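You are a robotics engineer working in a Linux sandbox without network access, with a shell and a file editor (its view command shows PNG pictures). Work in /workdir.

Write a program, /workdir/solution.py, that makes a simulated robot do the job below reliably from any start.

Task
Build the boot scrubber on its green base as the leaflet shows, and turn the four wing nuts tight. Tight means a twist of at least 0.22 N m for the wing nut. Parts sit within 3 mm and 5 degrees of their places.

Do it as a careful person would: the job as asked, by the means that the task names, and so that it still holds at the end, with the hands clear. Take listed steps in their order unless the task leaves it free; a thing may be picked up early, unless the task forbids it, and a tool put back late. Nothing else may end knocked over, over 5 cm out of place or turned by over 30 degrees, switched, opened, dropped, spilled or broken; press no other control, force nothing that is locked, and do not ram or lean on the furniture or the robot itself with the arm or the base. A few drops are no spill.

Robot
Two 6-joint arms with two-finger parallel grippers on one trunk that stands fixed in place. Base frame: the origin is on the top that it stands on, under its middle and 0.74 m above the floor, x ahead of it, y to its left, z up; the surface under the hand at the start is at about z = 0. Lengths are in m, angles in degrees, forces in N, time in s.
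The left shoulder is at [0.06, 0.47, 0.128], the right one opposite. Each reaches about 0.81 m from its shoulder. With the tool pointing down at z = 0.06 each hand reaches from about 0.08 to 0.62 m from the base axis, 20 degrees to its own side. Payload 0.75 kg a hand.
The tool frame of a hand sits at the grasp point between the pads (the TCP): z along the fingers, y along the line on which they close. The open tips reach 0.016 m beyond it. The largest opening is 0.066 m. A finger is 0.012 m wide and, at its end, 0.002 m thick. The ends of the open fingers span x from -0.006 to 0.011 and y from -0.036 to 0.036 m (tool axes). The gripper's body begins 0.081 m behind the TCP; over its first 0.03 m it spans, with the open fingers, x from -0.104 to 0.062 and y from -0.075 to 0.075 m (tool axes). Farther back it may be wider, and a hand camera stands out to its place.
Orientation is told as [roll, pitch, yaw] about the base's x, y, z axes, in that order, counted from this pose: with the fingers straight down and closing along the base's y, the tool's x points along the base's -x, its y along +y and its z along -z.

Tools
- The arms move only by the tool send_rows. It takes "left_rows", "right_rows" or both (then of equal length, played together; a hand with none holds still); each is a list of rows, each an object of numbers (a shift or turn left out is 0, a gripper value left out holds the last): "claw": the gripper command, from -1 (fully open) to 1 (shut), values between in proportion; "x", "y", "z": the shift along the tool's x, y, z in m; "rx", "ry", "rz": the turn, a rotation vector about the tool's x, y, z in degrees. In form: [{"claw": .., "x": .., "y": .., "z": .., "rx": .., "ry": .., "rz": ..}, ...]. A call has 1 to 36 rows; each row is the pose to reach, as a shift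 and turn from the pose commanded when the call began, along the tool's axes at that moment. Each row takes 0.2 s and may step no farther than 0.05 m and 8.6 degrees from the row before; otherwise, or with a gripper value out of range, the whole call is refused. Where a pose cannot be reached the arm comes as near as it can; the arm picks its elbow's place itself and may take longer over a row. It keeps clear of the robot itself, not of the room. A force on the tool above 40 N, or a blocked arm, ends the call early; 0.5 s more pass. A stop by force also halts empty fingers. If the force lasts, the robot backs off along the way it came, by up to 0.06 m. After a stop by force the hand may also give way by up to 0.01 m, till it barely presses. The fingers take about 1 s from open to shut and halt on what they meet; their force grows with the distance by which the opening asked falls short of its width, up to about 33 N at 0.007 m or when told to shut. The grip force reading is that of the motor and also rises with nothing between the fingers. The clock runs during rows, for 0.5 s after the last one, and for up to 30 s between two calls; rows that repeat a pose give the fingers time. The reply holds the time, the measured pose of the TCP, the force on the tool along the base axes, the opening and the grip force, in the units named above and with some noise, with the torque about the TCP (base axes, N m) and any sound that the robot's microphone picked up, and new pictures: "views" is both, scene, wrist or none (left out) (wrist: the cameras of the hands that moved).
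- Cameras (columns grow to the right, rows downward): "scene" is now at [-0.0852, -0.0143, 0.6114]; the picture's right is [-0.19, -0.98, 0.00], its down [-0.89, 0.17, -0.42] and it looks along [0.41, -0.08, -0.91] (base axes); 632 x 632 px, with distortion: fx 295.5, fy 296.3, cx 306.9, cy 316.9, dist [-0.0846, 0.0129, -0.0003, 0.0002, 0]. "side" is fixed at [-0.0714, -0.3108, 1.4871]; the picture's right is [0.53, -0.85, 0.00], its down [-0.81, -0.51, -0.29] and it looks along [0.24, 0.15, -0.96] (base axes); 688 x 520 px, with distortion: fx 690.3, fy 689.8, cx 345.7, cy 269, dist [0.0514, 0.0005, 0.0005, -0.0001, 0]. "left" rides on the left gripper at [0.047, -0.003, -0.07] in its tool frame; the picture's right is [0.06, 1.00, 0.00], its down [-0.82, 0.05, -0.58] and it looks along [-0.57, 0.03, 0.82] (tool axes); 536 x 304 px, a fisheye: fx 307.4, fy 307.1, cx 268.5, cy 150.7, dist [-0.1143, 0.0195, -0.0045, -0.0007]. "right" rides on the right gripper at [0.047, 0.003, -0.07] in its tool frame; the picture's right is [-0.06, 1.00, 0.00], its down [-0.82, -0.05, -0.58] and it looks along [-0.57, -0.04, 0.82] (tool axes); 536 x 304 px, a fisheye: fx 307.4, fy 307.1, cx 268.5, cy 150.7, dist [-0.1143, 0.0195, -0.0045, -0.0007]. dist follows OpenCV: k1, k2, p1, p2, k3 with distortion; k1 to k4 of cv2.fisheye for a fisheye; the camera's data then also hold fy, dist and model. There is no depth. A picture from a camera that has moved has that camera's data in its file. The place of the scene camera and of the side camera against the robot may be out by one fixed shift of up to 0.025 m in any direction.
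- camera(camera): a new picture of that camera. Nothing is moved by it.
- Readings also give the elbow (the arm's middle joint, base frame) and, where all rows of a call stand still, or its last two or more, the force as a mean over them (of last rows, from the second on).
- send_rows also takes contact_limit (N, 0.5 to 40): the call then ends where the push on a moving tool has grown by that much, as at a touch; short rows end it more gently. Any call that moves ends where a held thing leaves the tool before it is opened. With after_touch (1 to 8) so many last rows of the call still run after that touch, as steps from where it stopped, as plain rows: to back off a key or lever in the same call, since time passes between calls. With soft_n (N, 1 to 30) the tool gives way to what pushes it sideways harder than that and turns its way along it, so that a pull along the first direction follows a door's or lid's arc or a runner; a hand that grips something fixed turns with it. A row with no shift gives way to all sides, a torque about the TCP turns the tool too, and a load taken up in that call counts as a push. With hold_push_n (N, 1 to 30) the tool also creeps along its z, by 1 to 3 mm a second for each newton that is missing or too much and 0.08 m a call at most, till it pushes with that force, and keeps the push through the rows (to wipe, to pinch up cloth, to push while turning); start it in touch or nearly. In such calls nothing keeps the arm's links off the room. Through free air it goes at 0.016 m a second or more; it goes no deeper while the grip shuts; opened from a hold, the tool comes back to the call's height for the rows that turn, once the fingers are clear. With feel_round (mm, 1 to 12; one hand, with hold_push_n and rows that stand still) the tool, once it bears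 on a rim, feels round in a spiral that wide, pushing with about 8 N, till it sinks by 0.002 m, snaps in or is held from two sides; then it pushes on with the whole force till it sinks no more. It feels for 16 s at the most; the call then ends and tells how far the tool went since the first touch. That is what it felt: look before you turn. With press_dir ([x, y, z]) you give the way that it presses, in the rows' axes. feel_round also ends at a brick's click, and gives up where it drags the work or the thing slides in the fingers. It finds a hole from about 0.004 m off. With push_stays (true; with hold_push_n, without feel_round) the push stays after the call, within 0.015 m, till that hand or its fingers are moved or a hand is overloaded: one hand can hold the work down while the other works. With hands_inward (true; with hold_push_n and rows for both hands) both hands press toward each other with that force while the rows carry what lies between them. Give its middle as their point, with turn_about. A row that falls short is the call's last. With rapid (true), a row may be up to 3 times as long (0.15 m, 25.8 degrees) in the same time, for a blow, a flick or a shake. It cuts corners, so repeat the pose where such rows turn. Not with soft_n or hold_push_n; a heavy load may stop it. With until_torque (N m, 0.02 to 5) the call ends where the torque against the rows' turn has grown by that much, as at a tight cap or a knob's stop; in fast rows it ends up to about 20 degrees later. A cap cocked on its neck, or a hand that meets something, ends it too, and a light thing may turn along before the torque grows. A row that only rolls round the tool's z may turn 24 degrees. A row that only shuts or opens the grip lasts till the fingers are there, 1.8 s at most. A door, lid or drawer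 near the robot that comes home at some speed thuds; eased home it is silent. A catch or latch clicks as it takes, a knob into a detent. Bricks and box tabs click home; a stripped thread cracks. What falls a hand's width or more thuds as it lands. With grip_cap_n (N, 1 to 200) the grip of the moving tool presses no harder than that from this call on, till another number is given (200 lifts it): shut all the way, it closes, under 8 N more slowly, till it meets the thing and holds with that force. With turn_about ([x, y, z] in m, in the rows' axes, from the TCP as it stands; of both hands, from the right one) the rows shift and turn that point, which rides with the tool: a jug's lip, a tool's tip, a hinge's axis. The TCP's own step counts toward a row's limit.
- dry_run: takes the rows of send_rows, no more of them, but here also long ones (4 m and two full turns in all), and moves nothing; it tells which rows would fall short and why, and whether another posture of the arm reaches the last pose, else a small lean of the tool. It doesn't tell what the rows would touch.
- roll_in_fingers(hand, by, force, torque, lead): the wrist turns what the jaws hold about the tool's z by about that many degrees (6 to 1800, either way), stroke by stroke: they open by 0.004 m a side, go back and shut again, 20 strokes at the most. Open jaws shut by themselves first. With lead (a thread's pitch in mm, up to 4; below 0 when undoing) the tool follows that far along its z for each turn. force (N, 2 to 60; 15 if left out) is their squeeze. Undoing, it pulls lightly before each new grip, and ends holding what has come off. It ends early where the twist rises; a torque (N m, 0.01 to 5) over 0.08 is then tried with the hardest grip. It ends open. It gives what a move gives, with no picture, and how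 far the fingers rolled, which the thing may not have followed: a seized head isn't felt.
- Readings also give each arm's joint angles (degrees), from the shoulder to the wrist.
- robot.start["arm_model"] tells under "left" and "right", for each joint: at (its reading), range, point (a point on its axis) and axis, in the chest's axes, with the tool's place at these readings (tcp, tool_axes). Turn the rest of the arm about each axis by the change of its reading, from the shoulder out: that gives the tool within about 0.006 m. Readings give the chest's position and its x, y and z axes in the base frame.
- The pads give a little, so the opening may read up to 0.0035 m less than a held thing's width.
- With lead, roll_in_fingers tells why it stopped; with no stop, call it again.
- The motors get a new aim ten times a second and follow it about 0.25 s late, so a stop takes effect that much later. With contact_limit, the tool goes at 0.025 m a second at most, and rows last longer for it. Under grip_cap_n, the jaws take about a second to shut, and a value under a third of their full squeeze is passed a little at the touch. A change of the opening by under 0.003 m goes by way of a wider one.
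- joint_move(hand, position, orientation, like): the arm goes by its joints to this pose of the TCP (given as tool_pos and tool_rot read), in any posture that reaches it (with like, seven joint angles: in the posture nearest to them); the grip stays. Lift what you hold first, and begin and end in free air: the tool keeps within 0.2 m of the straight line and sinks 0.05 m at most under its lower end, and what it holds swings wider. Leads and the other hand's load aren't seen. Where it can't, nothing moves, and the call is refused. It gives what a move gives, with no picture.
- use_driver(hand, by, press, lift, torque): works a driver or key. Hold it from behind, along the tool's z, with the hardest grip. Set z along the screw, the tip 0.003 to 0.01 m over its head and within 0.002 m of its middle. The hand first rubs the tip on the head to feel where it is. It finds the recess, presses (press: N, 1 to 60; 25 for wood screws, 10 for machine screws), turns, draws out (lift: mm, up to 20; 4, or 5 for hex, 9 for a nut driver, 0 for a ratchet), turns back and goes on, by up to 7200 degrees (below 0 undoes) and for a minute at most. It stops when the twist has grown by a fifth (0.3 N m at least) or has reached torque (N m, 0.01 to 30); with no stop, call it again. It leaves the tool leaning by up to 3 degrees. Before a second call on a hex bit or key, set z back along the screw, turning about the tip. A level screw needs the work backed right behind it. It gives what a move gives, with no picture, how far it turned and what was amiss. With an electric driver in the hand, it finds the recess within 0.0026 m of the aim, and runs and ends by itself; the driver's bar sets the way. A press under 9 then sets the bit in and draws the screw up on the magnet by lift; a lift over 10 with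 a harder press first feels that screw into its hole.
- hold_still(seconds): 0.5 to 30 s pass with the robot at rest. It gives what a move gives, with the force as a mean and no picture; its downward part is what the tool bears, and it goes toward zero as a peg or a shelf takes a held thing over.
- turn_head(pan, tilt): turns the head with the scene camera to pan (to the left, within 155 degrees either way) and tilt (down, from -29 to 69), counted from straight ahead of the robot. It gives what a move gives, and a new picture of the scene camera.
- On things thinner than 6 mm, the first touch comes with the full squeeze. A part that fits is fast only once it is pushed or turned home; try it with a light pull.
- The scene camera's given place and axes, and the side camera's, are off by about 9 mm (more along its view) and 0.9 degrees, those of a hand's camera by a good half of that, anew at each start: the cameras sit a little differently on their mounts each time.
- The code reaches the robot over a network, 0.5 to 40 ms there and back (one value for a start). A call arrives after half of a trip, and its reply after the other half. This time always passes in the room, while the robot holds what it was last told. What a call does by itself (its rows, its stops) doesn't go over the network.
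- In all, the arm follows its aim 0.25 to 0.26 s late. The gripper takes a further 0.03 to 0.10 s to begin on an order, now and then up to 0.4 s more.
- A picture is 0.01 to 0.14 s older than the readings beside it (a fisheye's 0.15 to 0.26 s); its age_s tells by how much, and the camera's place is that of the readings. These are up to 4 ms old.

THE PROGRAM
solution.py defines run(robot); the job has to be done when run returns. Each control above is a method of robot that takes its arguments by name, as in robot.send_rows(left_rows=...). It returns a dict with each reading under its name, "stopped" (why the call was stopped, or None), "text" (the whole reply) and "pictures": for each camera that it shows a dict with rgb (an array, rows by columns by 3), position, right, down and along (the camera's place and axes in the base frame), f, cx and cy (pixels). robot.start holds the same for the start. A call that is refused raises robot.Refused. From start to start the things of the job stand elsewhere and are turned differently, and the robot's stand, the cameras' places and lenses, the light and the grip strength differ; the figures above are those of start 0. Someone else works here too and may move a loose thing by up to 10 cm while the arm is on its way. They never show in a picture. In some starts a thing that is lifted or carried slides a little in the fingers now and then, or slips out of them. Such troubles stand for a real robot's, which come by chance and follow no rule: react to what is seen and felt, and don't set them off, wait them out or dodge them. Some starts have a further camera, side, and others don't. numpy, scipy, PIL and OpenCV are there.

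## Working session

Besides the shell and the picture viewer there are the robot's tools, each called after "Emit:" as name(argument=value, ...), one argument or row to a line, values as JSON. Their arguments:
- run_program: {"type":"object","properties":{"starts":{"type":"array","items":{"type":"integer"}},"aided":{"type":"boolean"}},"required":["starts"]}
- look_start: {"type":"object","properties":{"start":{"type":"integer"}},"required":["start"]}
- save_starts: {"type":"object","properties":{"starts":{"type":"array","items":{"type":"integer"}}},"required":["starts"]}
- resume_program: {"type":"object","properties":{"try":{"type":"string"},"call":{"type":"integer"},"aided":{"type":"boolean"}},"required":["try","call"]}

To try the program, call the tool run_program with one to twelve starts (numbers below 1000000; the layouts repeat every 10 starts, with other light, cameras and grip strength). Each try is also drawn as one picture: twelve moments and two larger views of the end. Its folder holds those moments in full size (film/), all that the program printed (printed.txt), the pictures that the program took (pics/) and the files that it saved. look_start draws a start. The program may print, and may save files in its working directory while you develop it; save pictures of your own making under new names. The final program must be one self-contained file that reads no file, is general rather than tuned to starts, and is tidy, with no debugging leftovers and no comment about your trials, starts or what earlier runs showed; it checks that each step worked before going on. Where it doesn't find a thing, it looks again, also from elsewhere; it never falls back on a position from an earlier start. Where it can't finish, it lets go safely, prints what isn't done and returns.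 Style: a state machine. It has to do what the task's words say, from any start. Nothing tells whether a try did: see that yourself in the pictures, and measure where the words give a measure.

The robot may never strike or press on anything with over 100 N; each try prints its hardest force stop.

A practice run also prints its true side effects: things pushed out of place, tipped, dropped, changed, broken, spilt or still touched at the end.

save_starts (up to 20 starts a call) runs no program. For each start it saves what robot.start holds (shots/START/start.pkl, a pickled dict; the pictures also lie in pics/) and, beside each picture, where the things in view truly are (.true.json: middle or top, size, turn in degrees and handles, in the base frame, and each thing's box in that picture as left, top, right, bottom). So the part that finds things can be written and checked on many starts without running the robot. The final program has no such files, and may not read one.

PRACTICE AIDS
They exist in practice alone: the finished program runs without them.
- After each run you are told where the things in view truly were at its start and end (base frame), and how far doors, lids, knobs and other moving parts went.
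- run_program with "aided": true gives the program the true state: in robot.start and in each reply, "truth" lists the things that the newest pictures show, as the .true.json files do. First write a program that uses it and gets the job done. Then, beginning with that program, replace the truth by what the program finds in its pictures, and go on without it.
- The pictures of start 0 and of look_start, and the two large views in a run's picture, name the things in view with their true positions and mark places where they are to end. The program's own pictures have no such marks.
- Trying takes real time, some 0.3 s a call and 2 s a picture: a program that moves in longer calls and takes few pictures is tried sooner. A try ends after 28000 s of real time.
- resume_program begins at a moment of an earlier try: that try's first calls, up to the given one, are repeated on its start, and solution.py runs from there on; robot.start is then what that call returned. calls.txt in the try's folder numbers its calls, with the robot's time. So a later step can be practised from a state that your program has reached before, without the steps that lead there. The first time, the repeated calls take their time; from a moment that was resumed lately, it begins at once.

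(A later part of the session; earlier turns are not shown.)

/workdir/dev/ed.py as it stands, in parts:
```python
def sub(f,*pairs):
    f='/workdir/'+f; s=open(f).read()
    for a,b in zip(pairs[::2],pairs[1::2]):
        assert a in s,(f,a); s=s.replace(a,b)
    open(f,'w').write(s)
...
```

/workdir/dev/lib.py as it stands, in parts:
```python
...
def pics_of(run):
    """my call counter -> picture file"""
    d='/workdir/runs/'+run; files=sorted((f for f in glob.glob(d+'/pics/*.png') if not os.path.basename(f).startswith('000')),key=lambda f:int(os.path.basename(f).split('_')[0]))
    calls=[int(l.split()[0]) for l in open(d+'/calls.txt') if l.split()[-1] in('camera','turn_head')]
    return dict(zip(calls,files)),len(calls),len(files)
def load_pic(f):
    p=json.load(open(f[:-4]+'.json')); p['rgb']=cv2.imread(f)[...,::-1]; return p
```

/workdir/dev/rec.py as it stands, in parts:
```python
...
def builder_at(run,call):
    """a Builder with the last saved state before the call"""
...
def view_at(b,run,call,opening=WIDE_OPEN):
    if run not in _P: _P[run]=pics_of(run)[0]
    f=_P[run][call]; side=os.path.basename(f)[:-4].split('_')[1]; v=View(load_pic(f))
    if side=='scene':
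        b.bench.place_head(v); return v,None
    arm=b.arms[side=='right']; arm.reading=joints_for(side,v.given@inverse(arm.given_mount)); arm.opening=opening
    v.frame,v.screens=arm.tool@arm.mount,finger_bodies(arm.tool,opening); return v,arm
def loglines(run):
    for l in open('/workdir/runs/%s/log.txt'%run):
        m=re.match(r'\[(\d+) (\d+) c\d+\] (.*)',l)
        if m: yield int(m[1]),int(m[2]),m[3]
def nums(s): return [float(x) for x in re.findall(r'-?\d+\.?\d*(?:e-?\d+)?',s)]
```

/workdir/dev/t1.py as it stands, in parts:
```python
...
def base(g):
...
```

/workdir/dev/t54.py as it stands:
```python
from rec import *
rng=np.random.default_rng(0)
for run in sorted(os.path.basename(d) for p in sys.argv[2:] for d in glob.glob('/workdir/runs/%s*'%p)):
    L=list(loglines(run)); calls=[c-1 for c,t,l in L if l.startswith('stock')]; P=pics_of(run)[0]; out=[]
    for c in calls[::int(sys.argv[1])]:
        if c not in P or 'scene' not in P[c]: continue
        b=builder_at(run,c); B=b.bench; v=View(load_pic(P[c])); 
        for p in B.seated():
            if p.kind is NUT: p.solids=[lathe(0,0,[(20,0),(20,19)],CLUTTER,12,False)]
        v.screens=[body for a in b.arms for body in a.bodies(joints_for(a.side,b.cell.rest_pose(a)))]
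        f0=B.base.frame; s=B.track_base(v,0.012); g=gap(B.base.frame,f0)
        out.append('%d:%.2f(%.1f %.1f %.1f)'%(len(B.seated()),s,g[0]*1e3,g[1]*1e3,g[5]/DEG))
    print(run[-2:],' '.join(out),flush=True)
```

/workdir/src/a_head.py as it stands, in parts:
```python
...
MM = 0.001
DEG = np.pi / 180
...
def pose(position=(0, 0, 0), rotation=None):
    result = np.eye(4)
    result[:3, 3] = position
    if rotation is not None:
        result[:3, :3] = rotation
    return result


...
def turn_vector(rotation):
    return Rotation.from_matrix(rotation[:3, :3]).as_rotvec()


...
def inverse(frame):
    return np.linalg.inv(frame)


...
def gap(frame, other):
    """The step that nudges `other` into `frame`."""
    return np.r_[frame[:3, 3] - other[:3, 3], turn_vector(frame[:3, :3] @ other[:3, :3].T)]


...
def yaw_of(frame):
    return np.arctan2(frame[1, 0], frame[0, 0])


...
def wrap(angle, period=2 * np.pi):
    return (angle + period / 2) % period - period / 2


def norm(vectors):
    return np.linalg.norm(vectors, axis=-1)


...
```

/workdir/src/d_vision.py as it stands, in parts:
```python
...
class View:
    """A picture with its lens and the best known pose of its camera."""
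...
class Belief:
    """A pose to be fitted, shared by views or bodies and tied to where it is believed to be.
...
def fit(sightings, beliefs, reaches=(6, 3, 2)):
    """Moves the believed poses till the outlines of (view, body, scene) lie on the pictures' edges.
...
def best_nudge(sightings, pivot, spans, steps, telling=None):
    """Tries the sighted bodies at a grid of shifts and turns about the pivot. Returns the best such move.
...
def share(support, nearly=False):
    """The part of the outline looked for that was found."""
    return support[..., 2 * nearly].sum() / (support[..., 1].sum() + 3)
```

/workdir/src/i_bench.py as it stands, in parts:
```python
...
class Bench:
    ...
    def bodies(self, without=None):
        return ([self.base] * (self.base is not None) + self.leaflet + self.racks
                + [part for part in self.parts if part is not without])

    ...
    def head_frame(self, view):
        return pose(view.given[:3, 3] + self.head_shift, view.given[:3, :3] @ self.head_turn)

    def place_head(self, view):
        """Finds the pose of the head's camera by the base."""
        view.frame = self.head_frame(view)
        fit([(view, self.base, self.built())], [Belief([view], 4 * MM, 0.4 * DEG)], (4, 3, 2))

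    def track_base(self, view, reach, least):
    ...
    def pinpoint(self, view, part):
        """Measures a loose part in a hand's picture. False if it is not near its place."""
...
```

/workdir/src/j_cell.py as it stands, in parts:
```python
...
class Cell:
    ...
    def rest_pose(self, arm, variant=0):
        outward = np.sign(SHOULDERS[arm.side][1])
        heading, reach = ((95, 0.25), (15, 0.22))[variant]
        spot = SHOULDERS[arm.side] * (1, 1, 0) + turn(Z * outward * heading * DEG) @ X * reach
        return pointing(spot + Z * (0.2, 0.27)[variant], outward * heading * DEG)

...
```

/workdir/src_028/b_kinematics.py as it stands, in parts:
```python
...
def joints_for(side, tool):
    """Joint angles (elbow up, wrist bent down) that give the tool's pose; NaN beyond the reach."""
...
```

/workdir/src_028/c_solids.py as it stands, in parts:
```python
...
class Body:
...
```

```bash
cd /workdir; cat src/d_vision.py
```

```text
# ---------------------------------------------------------------- pictures and model fitting

TONES = np.array([(0.33, 0.33, 0.33), (1.0, -1.0, 0.0), (0.5, 0.5, -1.0)], np.float32)


class View:
    """A picture with its lens and the best known pose of its camera."""

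    def __init__(self, picture, frame=None):
        self.rgb = np.asarray(picture["rgb"], np.uint8)
        self.tones = cv2.transform(cv2.GaussianBlur(self.rgb.astype(np.float32), (0, 0), 0.7), TONES)
        self.focal = np.array([picture["f"], picture.get("fy", picture["f"])])
        self.centre = np.array([picture["cx"], picture["cy"]])
        self.dist = np.asarray(picture.get("dist", np.zeros(5)), float)
        self.fisheye = picture.get("model") == "fisheye"
        axes = np.array([picture["right"], picture["down"], picture["along"]], float).T
        self.given = pose(picture["position"], Rotation.from_matrix(axes).as_matrix())
        self.frame = self.given if frame is None else frame
        self.screens = []

    @property
    def eye(self):
        return self.frame[:3, 3]

    def project(self, points):
        local = carry(inverse(self.frame), points)
        if self.fisheye:
            off_axis = np.maximum(norm(local[..., :2]), 1e-9)
            angle = np.arctan2(off_axis, local[..., 2])
            bent = angle * np.polyval(np.r_[self.dist[3::-1], 1], np.minimum(angle, 1.3) ** 2)
            plane = local[..., :2] * (bent / off_axis)[..., None]
        else:
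            k1, k2, p1, p2, k3 = self.dist
            x, y = np.moveaxis(local[..., :2] / np.maximum(local[..., 2:], 1e-3), -1, 0)
            r2 = np.minimum(x * x + y * y, 3.0)
            scale = 1 + r2 * (k1 + r2 * (k2 + r2 * k3))
            plane = np.stack([x * scale + 2 * p1 * x * y + p2 * (r2 + 2 * x * x),
                              y * scale + 2 * p2 * x * y + p1 * (r2 + 2 * y * y)], -1)
        return plane * self.focal + self.centre

    def rays(self, pixels):
        plane = ((np.asarray(pixels, float) - self.centre) / self.focal).reshape(-1, 1, 2)
        undistort = cv2.fisheye.undistortPoints if self.fisheye else cv2.undistortPoints
        plane = undistort(plane, np.eye(3), self.dist).reshape(-1, 2)
        return unit(np.c_[plane, np.ones(len(plane))]) @ self.frame[:3, :3].T

    def on_level(self, pixels, height):
        rays = self.rays(pixels)
        return self.eye + rays * ((height - self.eye[2]) / np.minimum(rays[:, 2:], -1e-3))

    def shows(self, pixels, margin=3):
        size = np.array(self.rgb.shape[1::-1]) - 1
        inside = ((pixels >= margin) & (pixels <= size - margin)).all(-1)
        return inside & (norm(pixels - self.centre) < 285) if self.fisheye else inside

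    def sample(self, image, pixels):
        grid = np.asarray(pixels, np.float32).reshape(len(pixels), -1, 2)
        values = cv2.remap(image, grid, None, cv2.INTER_LINEAR, borderMode=cv2.BORDER_REPLICATE)
        return values.reshape(pixels.shape[:-1] + image.shape[2:])

    def silhouette(self, bodies, grow=0):
        mask = np.zeros(self.rgb.shape[:2], np.uint8)
        for body in bodies:
            for solid in body.solids:
                points = carry(body.frame, solid.wire)
                points = points[unit(points - self.eye) @ self.frame[:3, 2] > 0.3]
                if len(points) > 2:
                    cv2.fillConvexPoly(mask, cv2.convexHull(self.project(points).round().astype(np.int32)), 1)
        return cv2.dilate(mask, np.ones((2 * grow + 1, 2 * grow + 1), np.uint8)) > 0

    def labels(self):
        """Each pixel's material, judged by its colour against that of the table around it."""
        logs = np.log(cv2.GaussianBlur(self.rgb.astype(np.float32), (0, 0), 0.8) + 12)
        tint = cv2.transform(logs, np.array([(1 / 3, 1 / 3, 1 / 3), (1, -1, 0), (0, 1, -1)], np.float32))
        small = cv2.resize(tint, None, fx=0.25, fy=0.25, interpolation=cv2.INTER_AREA)
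        pixels = np.indices(small.shape[:2])[::-1].reshape(2, -1).T * 4 + 1.5
        seen = (on_table(self.on_level(pixels, 0)) & self.shows(pixels)).reshape(small.shape[:2])
        pale = small[seen & (abs(small - (5.2, 0.05, 0.16)) < (0.8, 0.14, 0.13)).all(-1)]
        table = np.broadcast_to(commonest(pale) if len(pale) else (5.2, 0.05, 0.16), small.shape)
        for _ in range(3):
            plain = (seen & (abs(small - table) < (0.5, 0.045, 0.028)).all(-1)).astype(np.float32)[..., None]
            weight = cv2.GaussianBlur(plain, (0, 0), 10)[..., None]
            table = (cv2.GaussianBlur(small * plain, (0, 0), 10) + 1e-3 * table) / (weight + 1e-3)
        light, reddish, yellowish = np.moveaxis(tint - cv2.resize(table, tint.shape[1::-1]), -1, 0)
        rules = ((RED, (reddish > 0.33) & (yellowish < 0.3)),
                 (YELLOW, (yellowish > 0.33) & (reddish > -0.05)),
                 (GREEN, (reddish < -0.2) & (yellowish > -0.1) & (light < -0.3)),
                 (BLACK, (light < -1.05) | ((light < -0.6) & (yellowish < -0.04))),
                 (WOOD, (reddish > 0.065) & (yellowish > 0.065)),
                 (STEEL, (yellowish < -0.04) & (reddish + yellowish < -0.11)),
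                 (PAPER, yellowish < -0.035),
                 (TABLE, (abs(reddish + 0.03) < 0.1) & (yellowish < 0.065) & (light > -0.6)))
        return np.select([rule for _, rule in rules], [name for name, _ in rules], CLUTTER).astype(np.uint8)


def on_table(points):
    return (points[..., 0] > 0.03) & (points[..., 0] < 0.72) & (abs(points[..., 1]) < 0.74)


def commonest(tints):
    """The middle of the densest cluster of hues."""
    counts, *bins = np.histogram2d(tints[:, 1], tints[:, 2], 50, ((-0.15, 0.35),) * 2)
    peak = np.unravel_index(ndimage.gaussian_filter(counts, 1.5).argmax(), counts.shape)
    distance = norm(tints[:, 1:] - (bins[0][peak[0]], bins[1][peak[1]]))
    return np.median(tints[distance <= distance.min() + 0.03], 0)


class Edges:
    """Points on a body's visible outline, with the colour step expected across each."""

    def __init__(self, view, body, scene, spacing=4.0, clearance=3.0):
        self.view, self.body = view, body
        ends, inner, material = body.outline(view.eye)
        ends_seen = view.project(carry(body.frame, ends))
        length = np.minimum(norm(ends_seen[:, 1] - ends_seen[:, 0]), 600) / spacing
        count = np.maximum(np.round(length), 1).astype(int)
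        edge = np.repeat(np.arange(len(ends)), count)
        along = (np.arange(len(edge)) - np.repeat(np.cumsum(count) - count, count) + 0.5) / count[edge]
        run = ends[edge, 1] - ends[edge, 0]
        points = ends[edge, 0] + run * along[:, None]
        pixels = view.project(carry(body.frame, points))
        tangent = unit(view.project(carry(body.frame, points + unit(run) * 1e-4)) - pixels)
        inward = view.project(carry(body.frame, points + unit(inner[edge] - points) * 1e-4)) - pixels
        normal = tangent[:, ::-1] * (1, -1)
        normal *= -np.sign((normal * inward).sum(1))[:, None]
        self.points, self.pixels, self.normal = points, pixels, normal
        self.weight, self.inside = np.minimum(length / count, 1)[edge], material[edge]
        self.outside = np.full(len(edge), TABLE)
        self.whole = self.weight.sum()
        self.keep(view.shows(pixels) & (self.weight > 0.02))
        if len(self.points):
            self.drop_hidden(list(scene) + view.screens, clearance)

    def keep(self, chosen):
        for name in ("points", "pixels", "normal", "weight", "inside", "outside"):
            setattr(self, name, getattr(self, name)[chosen])

    def drop_hidden(self, scene, clearance):
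        view = self.view
        distance = norm(carry(self.body.frame, self.points) - view.eye)
        offsets = np.array([-clearance, -0.3, 1.5, clearance])[:, None, None]
        rays = view.rays(self.pixels + offsets * self.normal)
        depth, material = (a.reshape(4, -1) for a in cast(scene, view.eye, rays))
        covered = (depth < distance - 4 * MM) & (material != self.inside)
        self.outside = material[2]
        self.keep(~covered.any(0) & (material[1] == self.inside) & (depth[1] > distance - 12 * MM)
                  & (material[2] != self.inside) & (material[2:] != CLUTTER).all(0))

    def response(self, pixels):
        """How well the picture steps as expected at pixels of shape (edge points, any, 2)."""
        view, normal = self.view, self.normal[:, None]
        side = normal[..., ::-1] * (1.2, -1.2)
        step = sum(view.sample(view.tones, pixels + shift - normal * 0.8)
                   - view.sample(view.tones, pixels + shift + normal * 0.8) for shift in (-side, 0, side)) / 3
        size = norm(step)
        expected = unit((COLOURS[self.inside] - COLOURS[self.outside]) @ TONES.T)
        agreement = np.maximum((step * expected[:, None]).sum(-1) / np.maximum(size, 1e-6), 0) ** 2
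        mirror = (self.inside >= STEEL) | (self.outside >= STEEL)
        return size * np.where(mirror[:, None], 0.7, agreement)

    def search(self, reach):
        """The best step across each edge point: its offset in pixels and the trust in it."""
        offsets = np.arange(-reach - 0.5, reach + 0.6, 0.5)
        score = self.response(self.pixels[:, None] + offsets[:, None] * self.normal[:, None])
        left, middle, right = score[:, :-2], score[:, 1:-1], score[:, 2:]
        peaks = np.where((middle >= left) & (middle > right), middle, 0)
        best = (np.sqrt(peaks) * np.exp(-0.5 * (offsets[1:-1] / reach) ** 2)).argmax(1)
        rows = np.arange(len(best))
        left, middle, right, peak = (a[rows, best] for a in (left, middle, right, peaks))
        fraction = np.clip(0.5 * (right - left) / np.maximum(2 * middle - left - right, 1e-6), -0.5, 0.5)
        return offsets[1:-1][best] + 0.5 * fraction, np.clip((peak - 3) / 12, 0, 1)

    def slopes(self):
        """How far each point moves across its edge in the picture per metre of shift."""
        world = carry(self.body.frame, self.points)
        moved = self.view.project(world[:, None] + np.eye(3) * 1e-5) - self.view.project(world)[:, None]
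        return (moved * self.normal[:, None]).sum(-1) / 1e-5


class Belief:
    """A pose to be fitted, shared by views or bodies and tied to where it is believed to be.

    The doubt is given along and about the axes of `pivot`, a pose that rides with the owners."""

    def __init__(self, owners, shift, tilt, pivot=None):
        self.owners = owners
        pivot = owners[0].frame if pivot is None else pivot
        self.start = self.pivot = pose(pivot[:3, 3], turn(turn_vector(pivot)))
        self.sigma = np.r_[np.broadcast_to(shift, 3), np.broadcast_to(tilt, 3)]
        self.covariance = np.diag(self.sigma ** 2)

    def strain(self):
        return gap(inverse(self.start) @ self.pivot, pose()) / self.sigma

    def apply(self, step):
        moved = self.pivot @ nudged(pose(), step)
        for owner in self.owners:
            owner.frame = moved @ inverse(self.pivot) @ owner.frame
        self.pivot = moved


def fit(sightings, beliefs, reaches=(6, 3, 2)):
    """Moves the believed poses till the outlines of (view, body, scene) lie on the pictures' edges.

    Returns, for each sighting, the lengths of outline that matched, that was looked for and that nearly matched."""
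    sigma = np.concatenate([belief.sigma for belief in beliefs])
    support = np.zeros((len(sightings), 3))
    for reach in reaches:
        found = []
        for index, sighting in enumerate(sightings):
            edges = Edges(*sighting)
            support[index] = 0, edges.weight.sum(), 0
            if len(edges.points):
                offset, trust = edges.search(reach)
                found.append((index, edges, edges.pixels + offset[:, None] * edges.normal, trust, edges.slopes()))
        for scale in (reach / 2, reach / 3, reach / 4):
            matrix = np.eye(len(sigma))
            vector = -np.concatenate([belief.strain() for belief in beliefs])
            for index, edges, target, trust, slopes in found:
                world = carry(edges.body.frame, edges.points)
                miss = ((target - edges.view.project(world)) * edges.normal).sum(1)
                jacobian = np.zeros((len(miss), len(sigma)))
                for i, belief in enumerate(beliefs):
                    sign = (edges.body in belief.owners) - (edges.view in belief.owners)
                    if sign:
                        axes, lever = belief.pivot[:3, :3], np.cross(world - belief.pivot[:3, 3], slopes)
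                        jacobian[:, 6 * i:6 * i + 6] = sign * np.c_[slopes @ axes, lever @ axes] * belief.sigma
                weight = edges.weight * trust / (1 + (miss / scale) ** 2) ** 2
                matrix += jacobian.T @ (jacobian * weight[:, None])
                vector += jacobian.T @ (weight * miss)
                support[index, ::2] = edges.weight @ ((trust > 0.25)[:, None] & (abs(miss)[:, None] < (1, 2.5)))
            covariance = np.linalg.inv(matrix)
            step, covariance = covariance @ vector * sigma, covariance * np.outer(sigma, sigma)
            for i, belief in enumerate(beliefs):
                belief.apply(step[6 * i:6 * i + 6])
                belief.covariance = covariance[6 * i:6 * i + 6, 6 * i:6 * i + 6]
    return support


def best_nudge(sightings, pivot, spans, steps, telling=None):
    """Tries the sighted bodies at a grid of shifts and turns about the pivot. Returns the best such move.

    With a direction as `telling`, only the outline across it counts, and a move has to be clearly better."""
    grid = np.array(list(itertools.product(*(np.arange(-round(span / step), round(span / step) + 1) * step
                                             for span, step in zip(spans, steps)))))
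    moves = np.tile(np.eye(4), (len(grid), 1, 1))
    moves[:, :3, 3], moves[:, :3, :3] = grid[:, :3], Rotation.from_rotvec(grid[:, 3:]).as_matrix()
    moves = pivot @ moves @ inverse(pivot)
    score = -norm(grid / (np.array(spans) + 1e-6))
    for sighting in sightings:
        edges = Edges(*sighting, spacing=8 if telling is None else 3)
        if telling is not None and len(edges.points):
            slopes = edges.slopes()
            edges.keep(abs(slopes @ telling) > 0.3 * norm(slopes))
        world = carry(edges.body.frame, edges.points)
        for first in range(0, len(moves) if len(world) else 0, 1000):
            some = slice(first, first + 1000)
            points = np.einsum("mij,nj->nmi", moves[some, :3, :3], world) + moves[some, :3, 3]
            score[some] += edges.weight @ np.minimum(edges.response(edges.view.project(points)), 20)
    if telling is not None:
        score -= (0.2 * score + 40) * np.minimum(norm(grid) / (4 * MM), 1)
    return moves[score.argmax()]


def search_pose(sightings, pivot, spans, steps, telling=None):
    body = sightings[0][1]
    body.frame = best_nudge(sightings, pivot, spans, steps, telling) @ body.frame


def camera_steps(sightings):
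    """Steps from which to fit a hand's camera: none, and one to the best spot nearby if that is another."""
    shift = -best_nudge(sightings, pose(), (6 * MM, 6 * MM, 4 * MM, 0, 0, 0), (MM,) * 6)[:3, 3]
    return [np.zeros(6), np.r_[shift, 0, 0, 0]][:1 + (norm(shift) > 1.5 * MM)]


def register(view, landmarks, scene):
    """Fits a hand's camera to things of known place."""
    sightings, things = [(view, body, scene) for body in landmarks], [view, *view.screens]
    starts, trials = [thing.frame for thing in things], []
    for step in camera_steps(sightings):
        place(things, starts)
        belief = Belief(things, 1 * MM, 0.2 * DEG, pose(view.eye))
        belief.apply(step)
        trials.append((share(fit(sightings, [belief], (4, 3, 2))) - 0.04 * step.any(), [thing.frame for thing in things]))
    place(things, max(trials, key=lambda trial: trial[0])[1])


def place(things, frames):
    for thing, frame in zip(things, frames):
        thing.frame = frame


def share(support, nearly=False):
    """The part of the outline looked for that was found."""
    return support[..., 2 * nearly].sum() / (support[..., 1].sum() + 3)
```

```bash
cd /workdir/dev; sed -i 's/B.track_base(v,0.012)/B.track_base(v,0.06,0.004)/' t54.py; time python3 t54.py 3 028_start74 028_start70 2>&1 | tail; cat > t66.py <<'E'
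from rec import *
for run in ('028_start71','028_start75'):
    want=None; out=[]
    for c,t,s in loglines(run):
        if s.startswith('== '): want=(s.split()[3],nums(s.split(' at ')[1])) if s.startswith('== inspect') else None
        if want and s.startswith('  pinpoint True'):
            b=builder_at(run,c); v,arm=view_at(b,run,c); parts=[p for p in b.bench.parts if p.seat is None and want[0] in p.kind.name]
            if not parts: continue
            p=min(parts,key=lambda p:norm(p.frame[:2,3]*1e3-want[1][:2])); r=b.bench.pinpoint(v,p)
            out.append('%s %s %.1f %.0f'%(want[0][:3],r,norm(p.frame[:2,3]*1e3-nums(s)[:2]),wrap(yaw_of(p.frame)-nums(s)[3]*DEG)/DEG))
    print(run,' | '.join(out))
E
time python3 t66.py
```

```text
70 0:1.00(-6.4 -17.2 0.3) 10:1.00(-6.0 -17.2 0.2) 14:1.00(-6.1 -16.6 0.3)
74 0:0.00(0.0 0.0 0.0) 6:1.00(-20.1 -2.5 0.0) 12:1.00(-19.5 -3.7 0.1) 12:1.00(-19.7 -4.0 0.1) 13:1.00(-19.9 -6.7 0.3)
028_start71 bla True 0.5 -0 | bla False 99.0 1 | red True 0.4 -0 | red True 0.4 -0 | scr True 0.6 -0 | scr True 0.6 0 | spa True 0.6 -0 | spa True 0.3 0 | spa True 0.5 -0 | spa True 1.5 5 | spa True 0.3 0 | sid True 0.4 -0 | sid True 0.4 0 | cov True 0.5 -0 | cov True 0.4 0 | cov True 0.4 -0 | win True 0.3 -0 | win True 0.3 -0 | win True 0.8 -1 | win True 0.4 -0 | win True 0.4 -0 | win True 0.4 0
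028_start75 red True 0.5 -0 | red True 0.5 -0 | bla True 0.5 -0 | scr True 0.7 -0 | scr True 0.5 -0 | spa True 0.5 0 | spa True 1.3 0 | spa True 0.4 0 | spa True 0.4 -0 | spa True 1.3 0 | sid True 1.4 0 | sid True 1.6 0 | sid True 0.5 0 | cov True 1.4 0 | cov True 1.5 0 | cov True 0.5 0 | win True 0.4 -0 | win True 1.6 1 | win True 1.5 0 | win True 1.2 0 | win True 0.3 1
real	0m11.891s
user	0m12.004s
sys	0m0.276s

real	0m21.961s
user	0m22.029s
sys	0m0.307s
```

```bash
cd /workdir/dev; cat rec.py; sed -i 's/calls=\[c-1 for/calls=[c-2 for/' t54.py;  time python3 t54.py 2 028_start74 028_start70 028_start76 2>&1 | tail; grep -n "track_base\|stock" ../runs/028_start70/log.txt | cut -c1-120 | head -20
```

```text
from lib import *
import re,types
START=pickle.load(open('/workdir/shots/0/start.pkl','rb')) if os.path.exists('/workdir/shots/0/start.pkl') else pickle.load(open(sorted(glob.glob('/workdir/shots/*/start.pkl'))[0],'rb'))
class FakeRobot:
    start=START
    class Refused(Exception): pass
def builder_at(run,call):
    """a Builder with the last saved state before the call"""
    fs=sorted((int(re.findall(r'\d+',os.path.basename(f))[0]),f) for f in glob.glob('/workdir/runs/%s/state_*.pkl'%run))
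    f=[f for n,f in fs if n<=call][-1]; S=pickle.load(open(f,'rb')); b=Builder(FakeRobot()); B=b.bench
    for a,s in zip(b.arms,S['arms']): a.calibration,a.mount,a.trim,a.finger_sighting,a.base_sightings=s
    M=pickle.load(open('/workdir/runs/%s/moves.pkl'%run,'rb')) if os.path.exists('/workdir/runs/%s/moves.pkl'%run) else []
    for a in b.arms:
        first=[m for m in M if m[0]==a.side]
        if first and first[0][1][0]<40:
            a.lens=View(load_pic('/workdir/runs/%s/pics/000_%s.png'%(run,a.side))); a.given_mount=inverse(tool_pose(a.side,first[0][1][2]))@a.lens.given
    B.base=Body(BASE,S['base']); B.leaflet=[Body(LEAFLET,f) for f in S['leaf']]; B.head_shift,B.head_turn=S['head']; B.parts=[]
    for n,f,seat in S['parts']:
        p=Part([k for k in SEARCH_ORDER if k.name==n][0],f); p.seat=seat; B.parts.append(p); p.solids=globals().get('SPUN_NUT',p.solids) if seat is not None and p.kind is NUT else p.solids
    B.racks=[Body(RACK,flattened(f)) for f in S.get('racks',[])]; B.unexplained=S.get('unexplained',B.unexplained); B.upset={k for k in SEARCH_ORDER if k.name in S.get('upset',[])}
    return b
_P={}
def view_at(b,run,call,opening=WIDE_OPEN):
    if run not in _P: _P[run]=pics_of(run)[0]
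    f=_P[run][call]; side=os.path.basename(f)[:-4].split('_')[1]; v=View(load_pic(f))
    if side=='scene':
        b.bench.place_head(v); return v,None
    arm=b.arms[side=='right']; arm.reading=joints_for(side,v.given@inverse(arm.given_mount)); arm.opening=opening
    v.frame,v.screens=arm.tool@arm.mount,finger_bodies(arm.tool,opening); return v,arm
def loglines(run):
    for l in open('/workdir/runs/%s/log.txt'%run):
        m=re.match(r'\[(\d+) (\d+) c\d+\] (.*)',l)
        if m: yield int(m[1]),int(m[2]),m[3]
def nums(s): return [float(x) for x in re.findall(r'-?\d+\.?\d*(?:e-?\d+)?',s)]
70 0:1.00(0.0 0.0 0.0) 6:1.00(0.0 0.0 0.0) 12:1.00(0.0 0.0 0.0) 14:1.00(0.0 0.0 -0.0)
74 0:1.00(0.0 0.0 0.0) 5:1.00(0.0 0.0 0.0) 10:1.00(0.0 0.0 0.0) 12:1.00(0.0 0.0 0.0) 12:1.00(0.0 0.0 0.0) 12:1.00(0.0 0.0 0.0) 13:1.00(0.0 0.0 -0.0)
76 0:1.00(0.0 0.0 0.0) 4:1.00(0.0 0.0 0.0) 10:1.00(0.0 0.0 0.0) 14:1.00(0.0 0.0 -0.0)
28:[49 118 c13]    fit d049_1_track_base.jpg 141/165 | -0.1 0.1 0.0 -0.0 -0.0 0.2
29:[49 118 c13]   track_base True [ 314.7  -148.22    2.5 ] 0.22
31:[51 122 c14] stock sid(287,-352) sid(292,-456) red(391,87) red(229,281) bla(111,132) bla(487,-128) scr(255,373) scr(5
300:[238 543 c36]    fit d238_5_track_base.jpg 120/132 19/20 20/20 16/20 18/18 | 0.5 -0.1 -0.0 0.0 0.0 -0.1
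301:[238 543 c36]   track_base True [ 315.15 -148.35    2.5 ] 0.08
302:[240 548 c37] stock sid(287,-352) sid(288,-456) scr(251,377) scr(513,107) spa(399,-628) spa(423,-392) spa(477,-264) 
479:[369 882 c57]    fit d369_0_track_base.jpg 91/101 6/6 6/6 7/8 6/6 55/83 54/61 | -0.1 0.0 0.0 0.0 -0.0 0.0
480:[369 882 c57]   track_base True [ 315.06 -148.34    2.5 ] 0.09
481:[371 886 c58] stock sid(290,-352) sid(292,-456) spa(396,-622) spa(423,-392) spa(477,-264) spa(579,-99) win(399,-556)
692:[511 1163 c77]    fit d511_7_track_base.jpg 82/91 6/6 6/6 6/8 6/6 59/75 47/55 7/9 7/7 7/7 8/8 | -0.5 0.2 0.0 -0.0 -0
693:[511 1163 c77]   track_base True [ 314.58 -148.18    2.5 ] 0.18
694:[513 1168 c78] stock sid(294,-352) sid(290,-456) win(399,-552) win(315,-316) win(485,-320) win(495,-376) win(443,-16
807:[595 1351 c89]    fit d595_8_track_base.jpg 55/60 6/6 6/6 7/8 6/6 57/73 26/32 4/4 2/3 0/0 0/0 30/30 23/24 | -0.4 0.1
808:[595 1351 c89]   track_base True [ 314.22 -148.06    2.5 ] 0.15
809:[597 1356 c89] stock win(399,-560) win(230,-296) win(315,-316) win(485,-320) win(443,-168)
811:[600 1367 c91]    fit d600_9_track_base.jpg 55/59 6/6 6/6 7/8 6/6 58/73 25/32 3/4 3/3 0/0 0/0 30/30 23/24 | 0.2 -0.0
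812:[600 1367 c91]   track_base True [ 314.38 -148.07    2.5 ] 0.08
813:[602 1372 c91] stock cov(235,-644) cov(235,-584) win(275,-700) win(395,-560) win(230,-296) win(315,-316) win(485,-32
931:[682 1532 c103]    fit d682_3_track_base.jpg 51/56 6/6 6/6 6/8 6/6 57/73 22/32 3/4 3/3 0/0 0/0 12/12 7/7 36/36 35/35
932:[682 1532 c103]   track_base True [ 313.8  -147.93    2.5 ] 0.16
real	0m21.541s
user	0m21.667s
sys	0m0.491s
```

```bash
cd /workdir/dev; cat > t67.py <<'E'
from rec import *
for run in sorted(os.path.basename(d) for d in glob.glob('/workdir/runs/028*')):
    L=list(loglines(run)); calls=[c for c,t,l in L if l.startswith('stock')]; P=pics_of(run)[0]; out=[]
    for c0 in calls[::3]:
      for c in (c0-1,c0):
        if c not in P or 'scene' not in P[c]: continue
        b=builder_at(run,c); B=b.bench; v=View(load_pic(P[c]))
        v.screens=[body for a in b.arms for body in a.bodies(joints_for(a.side,b.cell.rest_pose(a)))]
        v.frame=B.head_frame(v); f0=v.frame
        s=share(fit([(v,B.base,B.built())],[Belief([v],4*MM,0.4*DEG)],(4,3,2)))
        f1=v.frame; v.frame=f0
        built=[Body(x.solids,x.frame) for x in B.built()]
        n=best_nudge([(v,x,built) for x in built],B.base.frame,(0.03,0.03,0,0,0,0.05),(0.002,)*5+(1*DEG,))
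        out.append('%.2f(%.0f|%.0f)'%(s,norm(gap(f1,f0)[:3])*1e3,norm(gap(n@B.base.frame,B.base.frame)[:3])*1e3))
    print(run[-2:],' '.join(out),flush=True)
E
time python3 t67.py
```

```text
70 0.38(3|18) 0.48(6|17) 0.42(2|19) 0.42(3|18) 0.67(2|17) 0.62(2|18)
71 0.46(3|12) 0.44(4|11) 0.46(2|12) 0.48(4|13) 0.74(1|12) 0.69(2|11)
72 0.82(2|4) 0.85(4|3) 0.82(3|4) 0.83(4|4) 0.80(2|4) 0.84(3|2) 0.93(1|4) 0.92(2|4)
73 0.91(4|3) 0.87(4|3) 0.90(4|4) 0.87(3|3) 0.90(4|4) 0.86(1|3)
74 0.21(1|22) 0.18(1|20) 0.30(1|22) 0.37(3|19) 0.24(1|20) 0.32(1|20) 0.19(1|23) 0.33(1|18) 0.21(1|23) 0.29(1|17)
75 0.90(1|2) 0.85(1|3) 0.90(1|3) 0.86(1|3) 0.91(2|3) 0.92(1|3)
76 0.91(4|2) 0.86(3|3) 0.95(4|0) 0.90(3|4) 0.94(2|0) 0.87(2|4)
77 0.89(4|4) 0.86(2|4) 0.90(5|4) 0.85(2|4) 0.90(2|3) 0.86(2|4)
78 0.83(2|6) 0.87(3|6) 0.86(2|6) 0.90(1|6) 0.86(2|6) 0.89(2|6)
79 0.84(2|4) 0.86(1|3) 0.86(1|4) 0.88(1|2) 0.87(2|6) 0.84(1|2)
real	0m39.568s
user	0m39.844s
sys	0m0.951s
```

```bash
cd /workdir/dev; cat > t68.py <<'E'
from rec import *
for run in sorted(os.path.basename(d) for d in glob.glob('/workdir/runs/02[28]*')):
    L=list(loglines(run)); calls=[c for c,t,l in L if l.startswith('stock')]; P=pics_of(run)[0]; out=[]
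    c0=calls[0]; b=builder_at(run,c0); B=b.bench
    cs=[c for c in (c0-2,c0-1,c0) if c in P and 'scene' in P[c]]
    for c in cs:
        v=View(load_pic(P[c])); v.frame=B.head_frame(v)
        v.screens=[body for a in b.arms for body in a.bodies(joints_for(a.side,b.cell.rest_pose(a)))]
        built=[Body(x.solids,x.frame) for x in B.built()]
        n=best_nudge([(v,x,built) for x in built],B.base.frame,(0.03,0.03,0,0,0,0.05),(0.002,)*5+(1*DEG,))
        g=gap(n@B.base.frame,B.base.frame)
        out.append('pan %.0f (%.0f %.0f %.0f)'%(np.arctan2(v.given[1,2],v.given[0,2])/DEG,g[0]*1e3,g[1]*1e3,g[5]/DEG))
    print(run[-2:],'shift',(B.head_shift*1e3).round(),'turn',(turn_vector(B.head_turn)/DEG).round(1),' '.join(out),flush=True)
E
time python3 t68.py
```

```text
50 shift [-23.  17.  -8.] turn [-0.7 -0.3  0.1] pan 38 (4 6 0) pan -0 (0 0 0) pan -38 (-6 -2 0)
51 shift [ -1. -12. -18.] turn [ 0.1 -0.4 -0.5] pan 38 (6 4 -0) pan 0 (0 0 -0) pan -38 (-6 -0 -0)
52 shift [-31. -10.  -1.] turn [ 0.8  0.5 -0.1] pan 38 (2 8 -0) pan -0 (2 0 -0) pan -38 (-4 -6 -0)
53 shift [-30.   2. -13.] turn [0.3 1.4 0.1] pan 38 (-8 6 -0) pan 0 (0 -0 -0) pan -38 (2 -10 -0)
54 shift [-15. -16.  13.] turn [0.7 0.2 0.3] pan 38 (-4 8 -0) pan -0 (2 -0 -0) pan -38 (-2 -10 -0)
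55 shift [ 12.   0. -16.] turn [0.1 0.2 0. ] pan 38 (2 0 0) pan 0 (-0 0 0) pan -38 (-2 2 0)
56 shift [ -1.  18. -30.] turn [0.3 1.2 0.2] pan 38 (2 -4 0) pan -0 (-0 0 0) pan -38 (0 4 0)
57 shift [ 9. -6. -5.] turn [0.7 0.1 0.3] pan 38 (0 2 0) pan 0 (-0 -0 0) pan -38 (-0 -2 0)
58 shift [-20. -17.   1.] turn [ 0.4 -0.1  0.5] pan 38 (-6 10 0) pan -0 (2 -0 0) pan -38 (-2 -12 0)
59 shift [  1. -19. -26.] turn [0.7 0.  0.2] pan 38 (-0 2 -0) pan 0 (0 0 -0) pan -38 (-2 -2 -0)
70 shift [-46.  -2.   6.] turn [ 0.8  0.8 -0.1] pan 0 (2 0 0) pan -38 (-4 -18 0) pan 38 (-6 16 0)
71 shift [ -7. -19.  -4.] turn [-0.3 -0.3  0.2] pan 0 (0 -0 0) pan -38 (0 -12 0) pan 38 (-8 8 0)
72 shift [  2. -12. -10.] turn [ 0.8  0.1 -1. ] pan 0 (0 0 0) pan -38 (-0 4 0) pan 38 (2 -2 0)
73 shift [-17.   4. -21.] turn [0.2 1.1 0.7] pan -0 (0 0 0) pan -38 (-2 2 0) pan 38 (2 -2 0)
74 shift [-14.  16.   5.] turn [1.2 1.9 0.7] pan -0 (2 2 0) pan -38 (-22 -4 0) pan 38 (16 12 0)
75 shift [  4. -10.  -2.] turn [ 0.7 -0.1  0.6] pan 0 (0 0 0) pan -38 (0 -2 0) pan 38 (-2 2 0)
76 shift [-11.   2.   0.] turn [-0.7  0.1 -0.1] pan 0 (0 0 0) pan -38 (2 -0 0) pan 38 (-2 -2 0)
77 shift [  5. -22.  -2.] turn [ 0.1 -0.4 -0.1] pan 0 (0 -0 0) pan -38 (4 -2 0) pan 38 (-4 -0 0)
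78 shift [ -4. -10.  -7.] turn [1.3 0.1 0.8] pan 0 (0 0 -0) pan -38 (-4 -4 -0) pan 38 (0 6 -0)
79 shift [-14. -10. -27.] turn [ 0.2  0.5 -0.5] pan -0 (0 -0 0) pan -38 (-4 -2 0) pan 38 (2 2 0)
real	0m33.406s
user	0m33.890s
sys	0m2.188s
```

```bash
cd /workdir/dev; cat ed.py; python3 - <<'E'
from ed import *
sub('/workdir/src/i_bench.py','''        view.frame = self.head_frame(view)
        fit([(view, self.base, self.built())], [Belief([view], 4 * MM, 0.4 * DEG)], (4, 3, 2))
''','''        view.frame, built = self.head_frame(view), self.built()
        nudge = best_nudge([(view, body, built) for body in built], pose(), (0.03, 0.03, 0, 0, 0, 0), (3 * MM,) * 6)
        view.frame = inverse(nudge) @ view.frame
        return fit([(view, self.base, built)], [Belief([view], 4 * MM, 0.4 * DEG)], (4, 3, 2))
''')
E
cat > t67.py <<'E'
from rec import *
for run in sorted(os.path.basename(d) for d in glob.glob('/workdir/runs/02[28]*')):
    L=list(loglines(run)); calls=[c for c,t,l in L if l.startswith('stock')]; P=pics_of(run)[0]; out=[]
    for c0 in calls[::3]:
      for c in (c0-2,c0-1,c0):
        if c not in P or 'scene' not in P[c]: continue
        b=builder_at(run,c); B=b.bench; v=View(load_pic(P[c]))
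        v.screens=[body for a in b.arms for body in a.bodies(joints_for(a.side,b.cell.rest_pose(a)))]
        f0=B.head_frame(v); s=share(B.place_head(v))
        out.append('%.2f(%.0f)'%(s,norm(gap(v.frame,f0)[:3])*1e3))
    print(run[-2:],' '.join(out),flush=True)
E
time python3 t67.py
```

```text
def sub(f,*pairs):
    f='/workdir/'+f; s=open(f).read()
    for a,b in zip(pairs[::2],pairs[1::2]):
        assert a in s,(f,a); s=s.replace(a,b)
    open(f,'w').write(s)
def between(f,a,b,new):
    f='/workdir/'+f; s=open(f).read(); i=s.index(a); j=s.index(b,i+1) if b else len(s); open(f,'w').write(s[:i]+new+s[j:])Traceback (most recent call last):
  File "<stdin>", line 2, in <module>
  File "/workdir/dev/ed.py", line 2, in sub
    f='/workdir/'+f; s=open(f).read()
                       ~~~~^^^
FileNotFoundError: [Errno 2] No such file or directory: '/workdir//workdir/src/i_bench.py'
Traceback (most recent call last):
  File "/workdir/dev/t67.py", line 9, in <module>
    f0=B.head_frame(v); s=share(B.place_head(v))
                          ~~~~~^^^^^^^^^^^^^^^^^
  File "/workdir/src/d_vision.py", line 296, in share
    return support[..., 2 * nearly].sum() / (support[..., 1].sum() + 3)
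           ~~~~~~~^^^^^^^^^^^^^^^^^
TypeError: 'NoneType' object is not subscriptable

real	0m0.626s
user	0m0.766s
sys	0m0.060s
```

```bash
cd /workdir/dev; python3 - <<'E'
from ed import *
sub('src/i_bench.py','''        view.frame = self.head_frame(view)
        fit([(view, self.base, self.built())], [Belief([view], 4 * MM, 0.4 * DEG)], (4, 3, 2))
''','''        view.frame, built = self.head_frame(view), self.built()
        nudge = best_nudge([(view, body, built) for body in built], pose(), (0.03, 0.03, 0, 0, 0, 0), (3 * MM,) * 6)
        view.frame = inverse(nudge) @ view.frame
        return fit([(view, self.base, built)], [Belief([view], 4 * MM, 0.4 * DEG)], (4, 3, 2))
''')
E
time python3 t67.py
```

```text
50 0.87(8) 0.87(1) 0.86(6) 0.86(9) 0.86(0) 0.88(6) 0.88(8) 0.87(1) 0.87(6)
51 0.84(5) 0.86(0) 0.88(6) 0.86(4) 0.92(1) 0.93(7) 0.86(5) 0.86(0) 0.89(6)
52 0.84(8) 0.85(2) 0.84(7) 0.87(8) 0.86(0) 0.84(8) 0.84(8) 0.91(0) 0.85(9) 0.87(7) 0.85(1) 0.86(10) 0.87(9) 0.85(2) 0.88(11) 0.88(9) 0.84(2) 0.88(11) 0.87(9) 0.85(2) 0.88(11) 0.87(9) 0.85(2) 0.88(11) 0.90(9) 0.85(2) 0.86(11)
53 0.86(7) 0.86(0) 0.89(9) 0.87(10) 0.92(1) 0.91(8) 0.86(10) 0.87(0) 0.93(9) 0.93(10) 0.95(1) 0.94(9)
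54 0.84(9) 0.84(1) 0.87(8) 0.85(10) 0.87(0) 0.89(8) 0.85(10) 0.86(1) 0.92(8) 0.85(10) 0.87(0) 0.90(8) 0.90(11) 0.89(0) 0.86(9) 0.90(11) 0.89(0) 0.86(9) 0.90(11) 0.86(0) 0.87(9) 0.90(11) 0.87(0) 0.86(9)
55 0.84(3) 0.83(0) 0.87(6) 0.85(2) 0.82(0) 0.91(6)
56 0.82(6) 0.85(1) 0.90(6) 0.87(6) 0.88(1) 0.89(6) 0.87(4) 0.91(1) 0.94(6) 0.89(3) 0.85(1) 0.94(5)
57 0.85(3) 0.84(1) 0.90(3) 0.88(2) 0.89(2) 0.91(2) 0.87(2) 0.93(1) 0.91(2) 0.88(3) 0.92(1) 0.91(2) 0.86(3) 0.92(2) 0.93(2) 0.86(2) 0.91(2) 0.93(2) 0.88(2) 0.91(1) 0.93(2) 0.88(3) 0.91(1) 0.91(2)
58 0.88(10) 0.86(0) 0.83(11) 0.85(9) 0.84(1) 0.87(11) 0.84(9) 0.84(1) 0.85(11) 0.85(9) 0.86(1) 0.86(11) 0.84(9) 0.85(1) 0.86(12) 0.83(9) 0.85(1) 0.88(11) 0.85(9) 0.84(1) 0.86(11) 0.83(9) 0.84(1) 0.88(11)
59 0.86(1) 0.81(0) 0.89(2) 0.89(2) 0.83(0) 0.91(2) 0.87(1) 0.88(0) 0.85(3)
70 0.84(0) 0.87(18) 0.88(17) 0.86(0) 0.90(18) 0.90(17) 0.88(0) 0.84(19) 0.87(19)
71 0.89(0) 0.90(10) 0.82(9) 0.92(0) 0.95(9) 0.87(11) 0.89(1) 0.95(11) 0.88(11)
72 0.85(0) 0.82(3) 0.85(5) 0.84(0) 0.82(4) 0.83(4) 0.84(0) 0.79(3) 0.85(4) 0.91(1) 0.93(3) 0.93(3)
73 0.86(0) 0.92(4) 0.87(6) 0.89(1) 0.89(5) 0.87(5) 0.89(1) 0.92(5) 0.84(4)
74 0.75(4) 0.68(16) 0.75(18) 0.79(2) 0.66(19) 0.76(16) 0.81(0) 0.74(20) 0.75(20) 0.82(1) 0.65(21) 0.77(20) 0.80(1) 0.70(21) 0.78(17)
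75 0.85(0) 0.89(2) 0.85(2) 0.86(1) 0.90(2) 0.84(3) 0.91(0) 0.91(3) 0.91(3)
76 0.88(0) 0.91(5) 0.86(3) 0.93(1) 0.95(4) 0.92(4) 0.88(1) 0.94(2) 0.89(4)
77 0.83(1) 0.90(5) 0.86(3) 0.85(1) 0.89(6) 0.86(5) 0.84(0) 0.91(4) 0.90(6)
78 0.85(0) 0.84(4) 0.87(5) 0.91(0) 0.89(6) 0.89(4) 0.86(0) 0.89(7) 0.87(5)
79 0.85(0) 0.84(3) 0.86(2) 0.83(1) 0.87(3) 0.86(2) 0.85(0) 0.89(4) 0.83(2)
real	0m25.511s
user	0m25.228s
sys	0m0.613s
```

```bash
cd /workdir/dev; python3 - <<'E'
from ed import *
sub('src/i_bench.py','        return fit([(view, self.base, built)], [Belief([view], 4 * MM','        fit([(view, self.base, built)], [Belief([view], 4 * MM')
E
cd ..; cp -r src src_029; cd dev; python3 mk.py dbg.py e10.py; python3 -c "exec(open('/workdir/solution.py').read()); print('ok')"; df -h /workdir | tail -1
```

```text
ok
/dev/vda        252G  6.6G   75G   9% /
```

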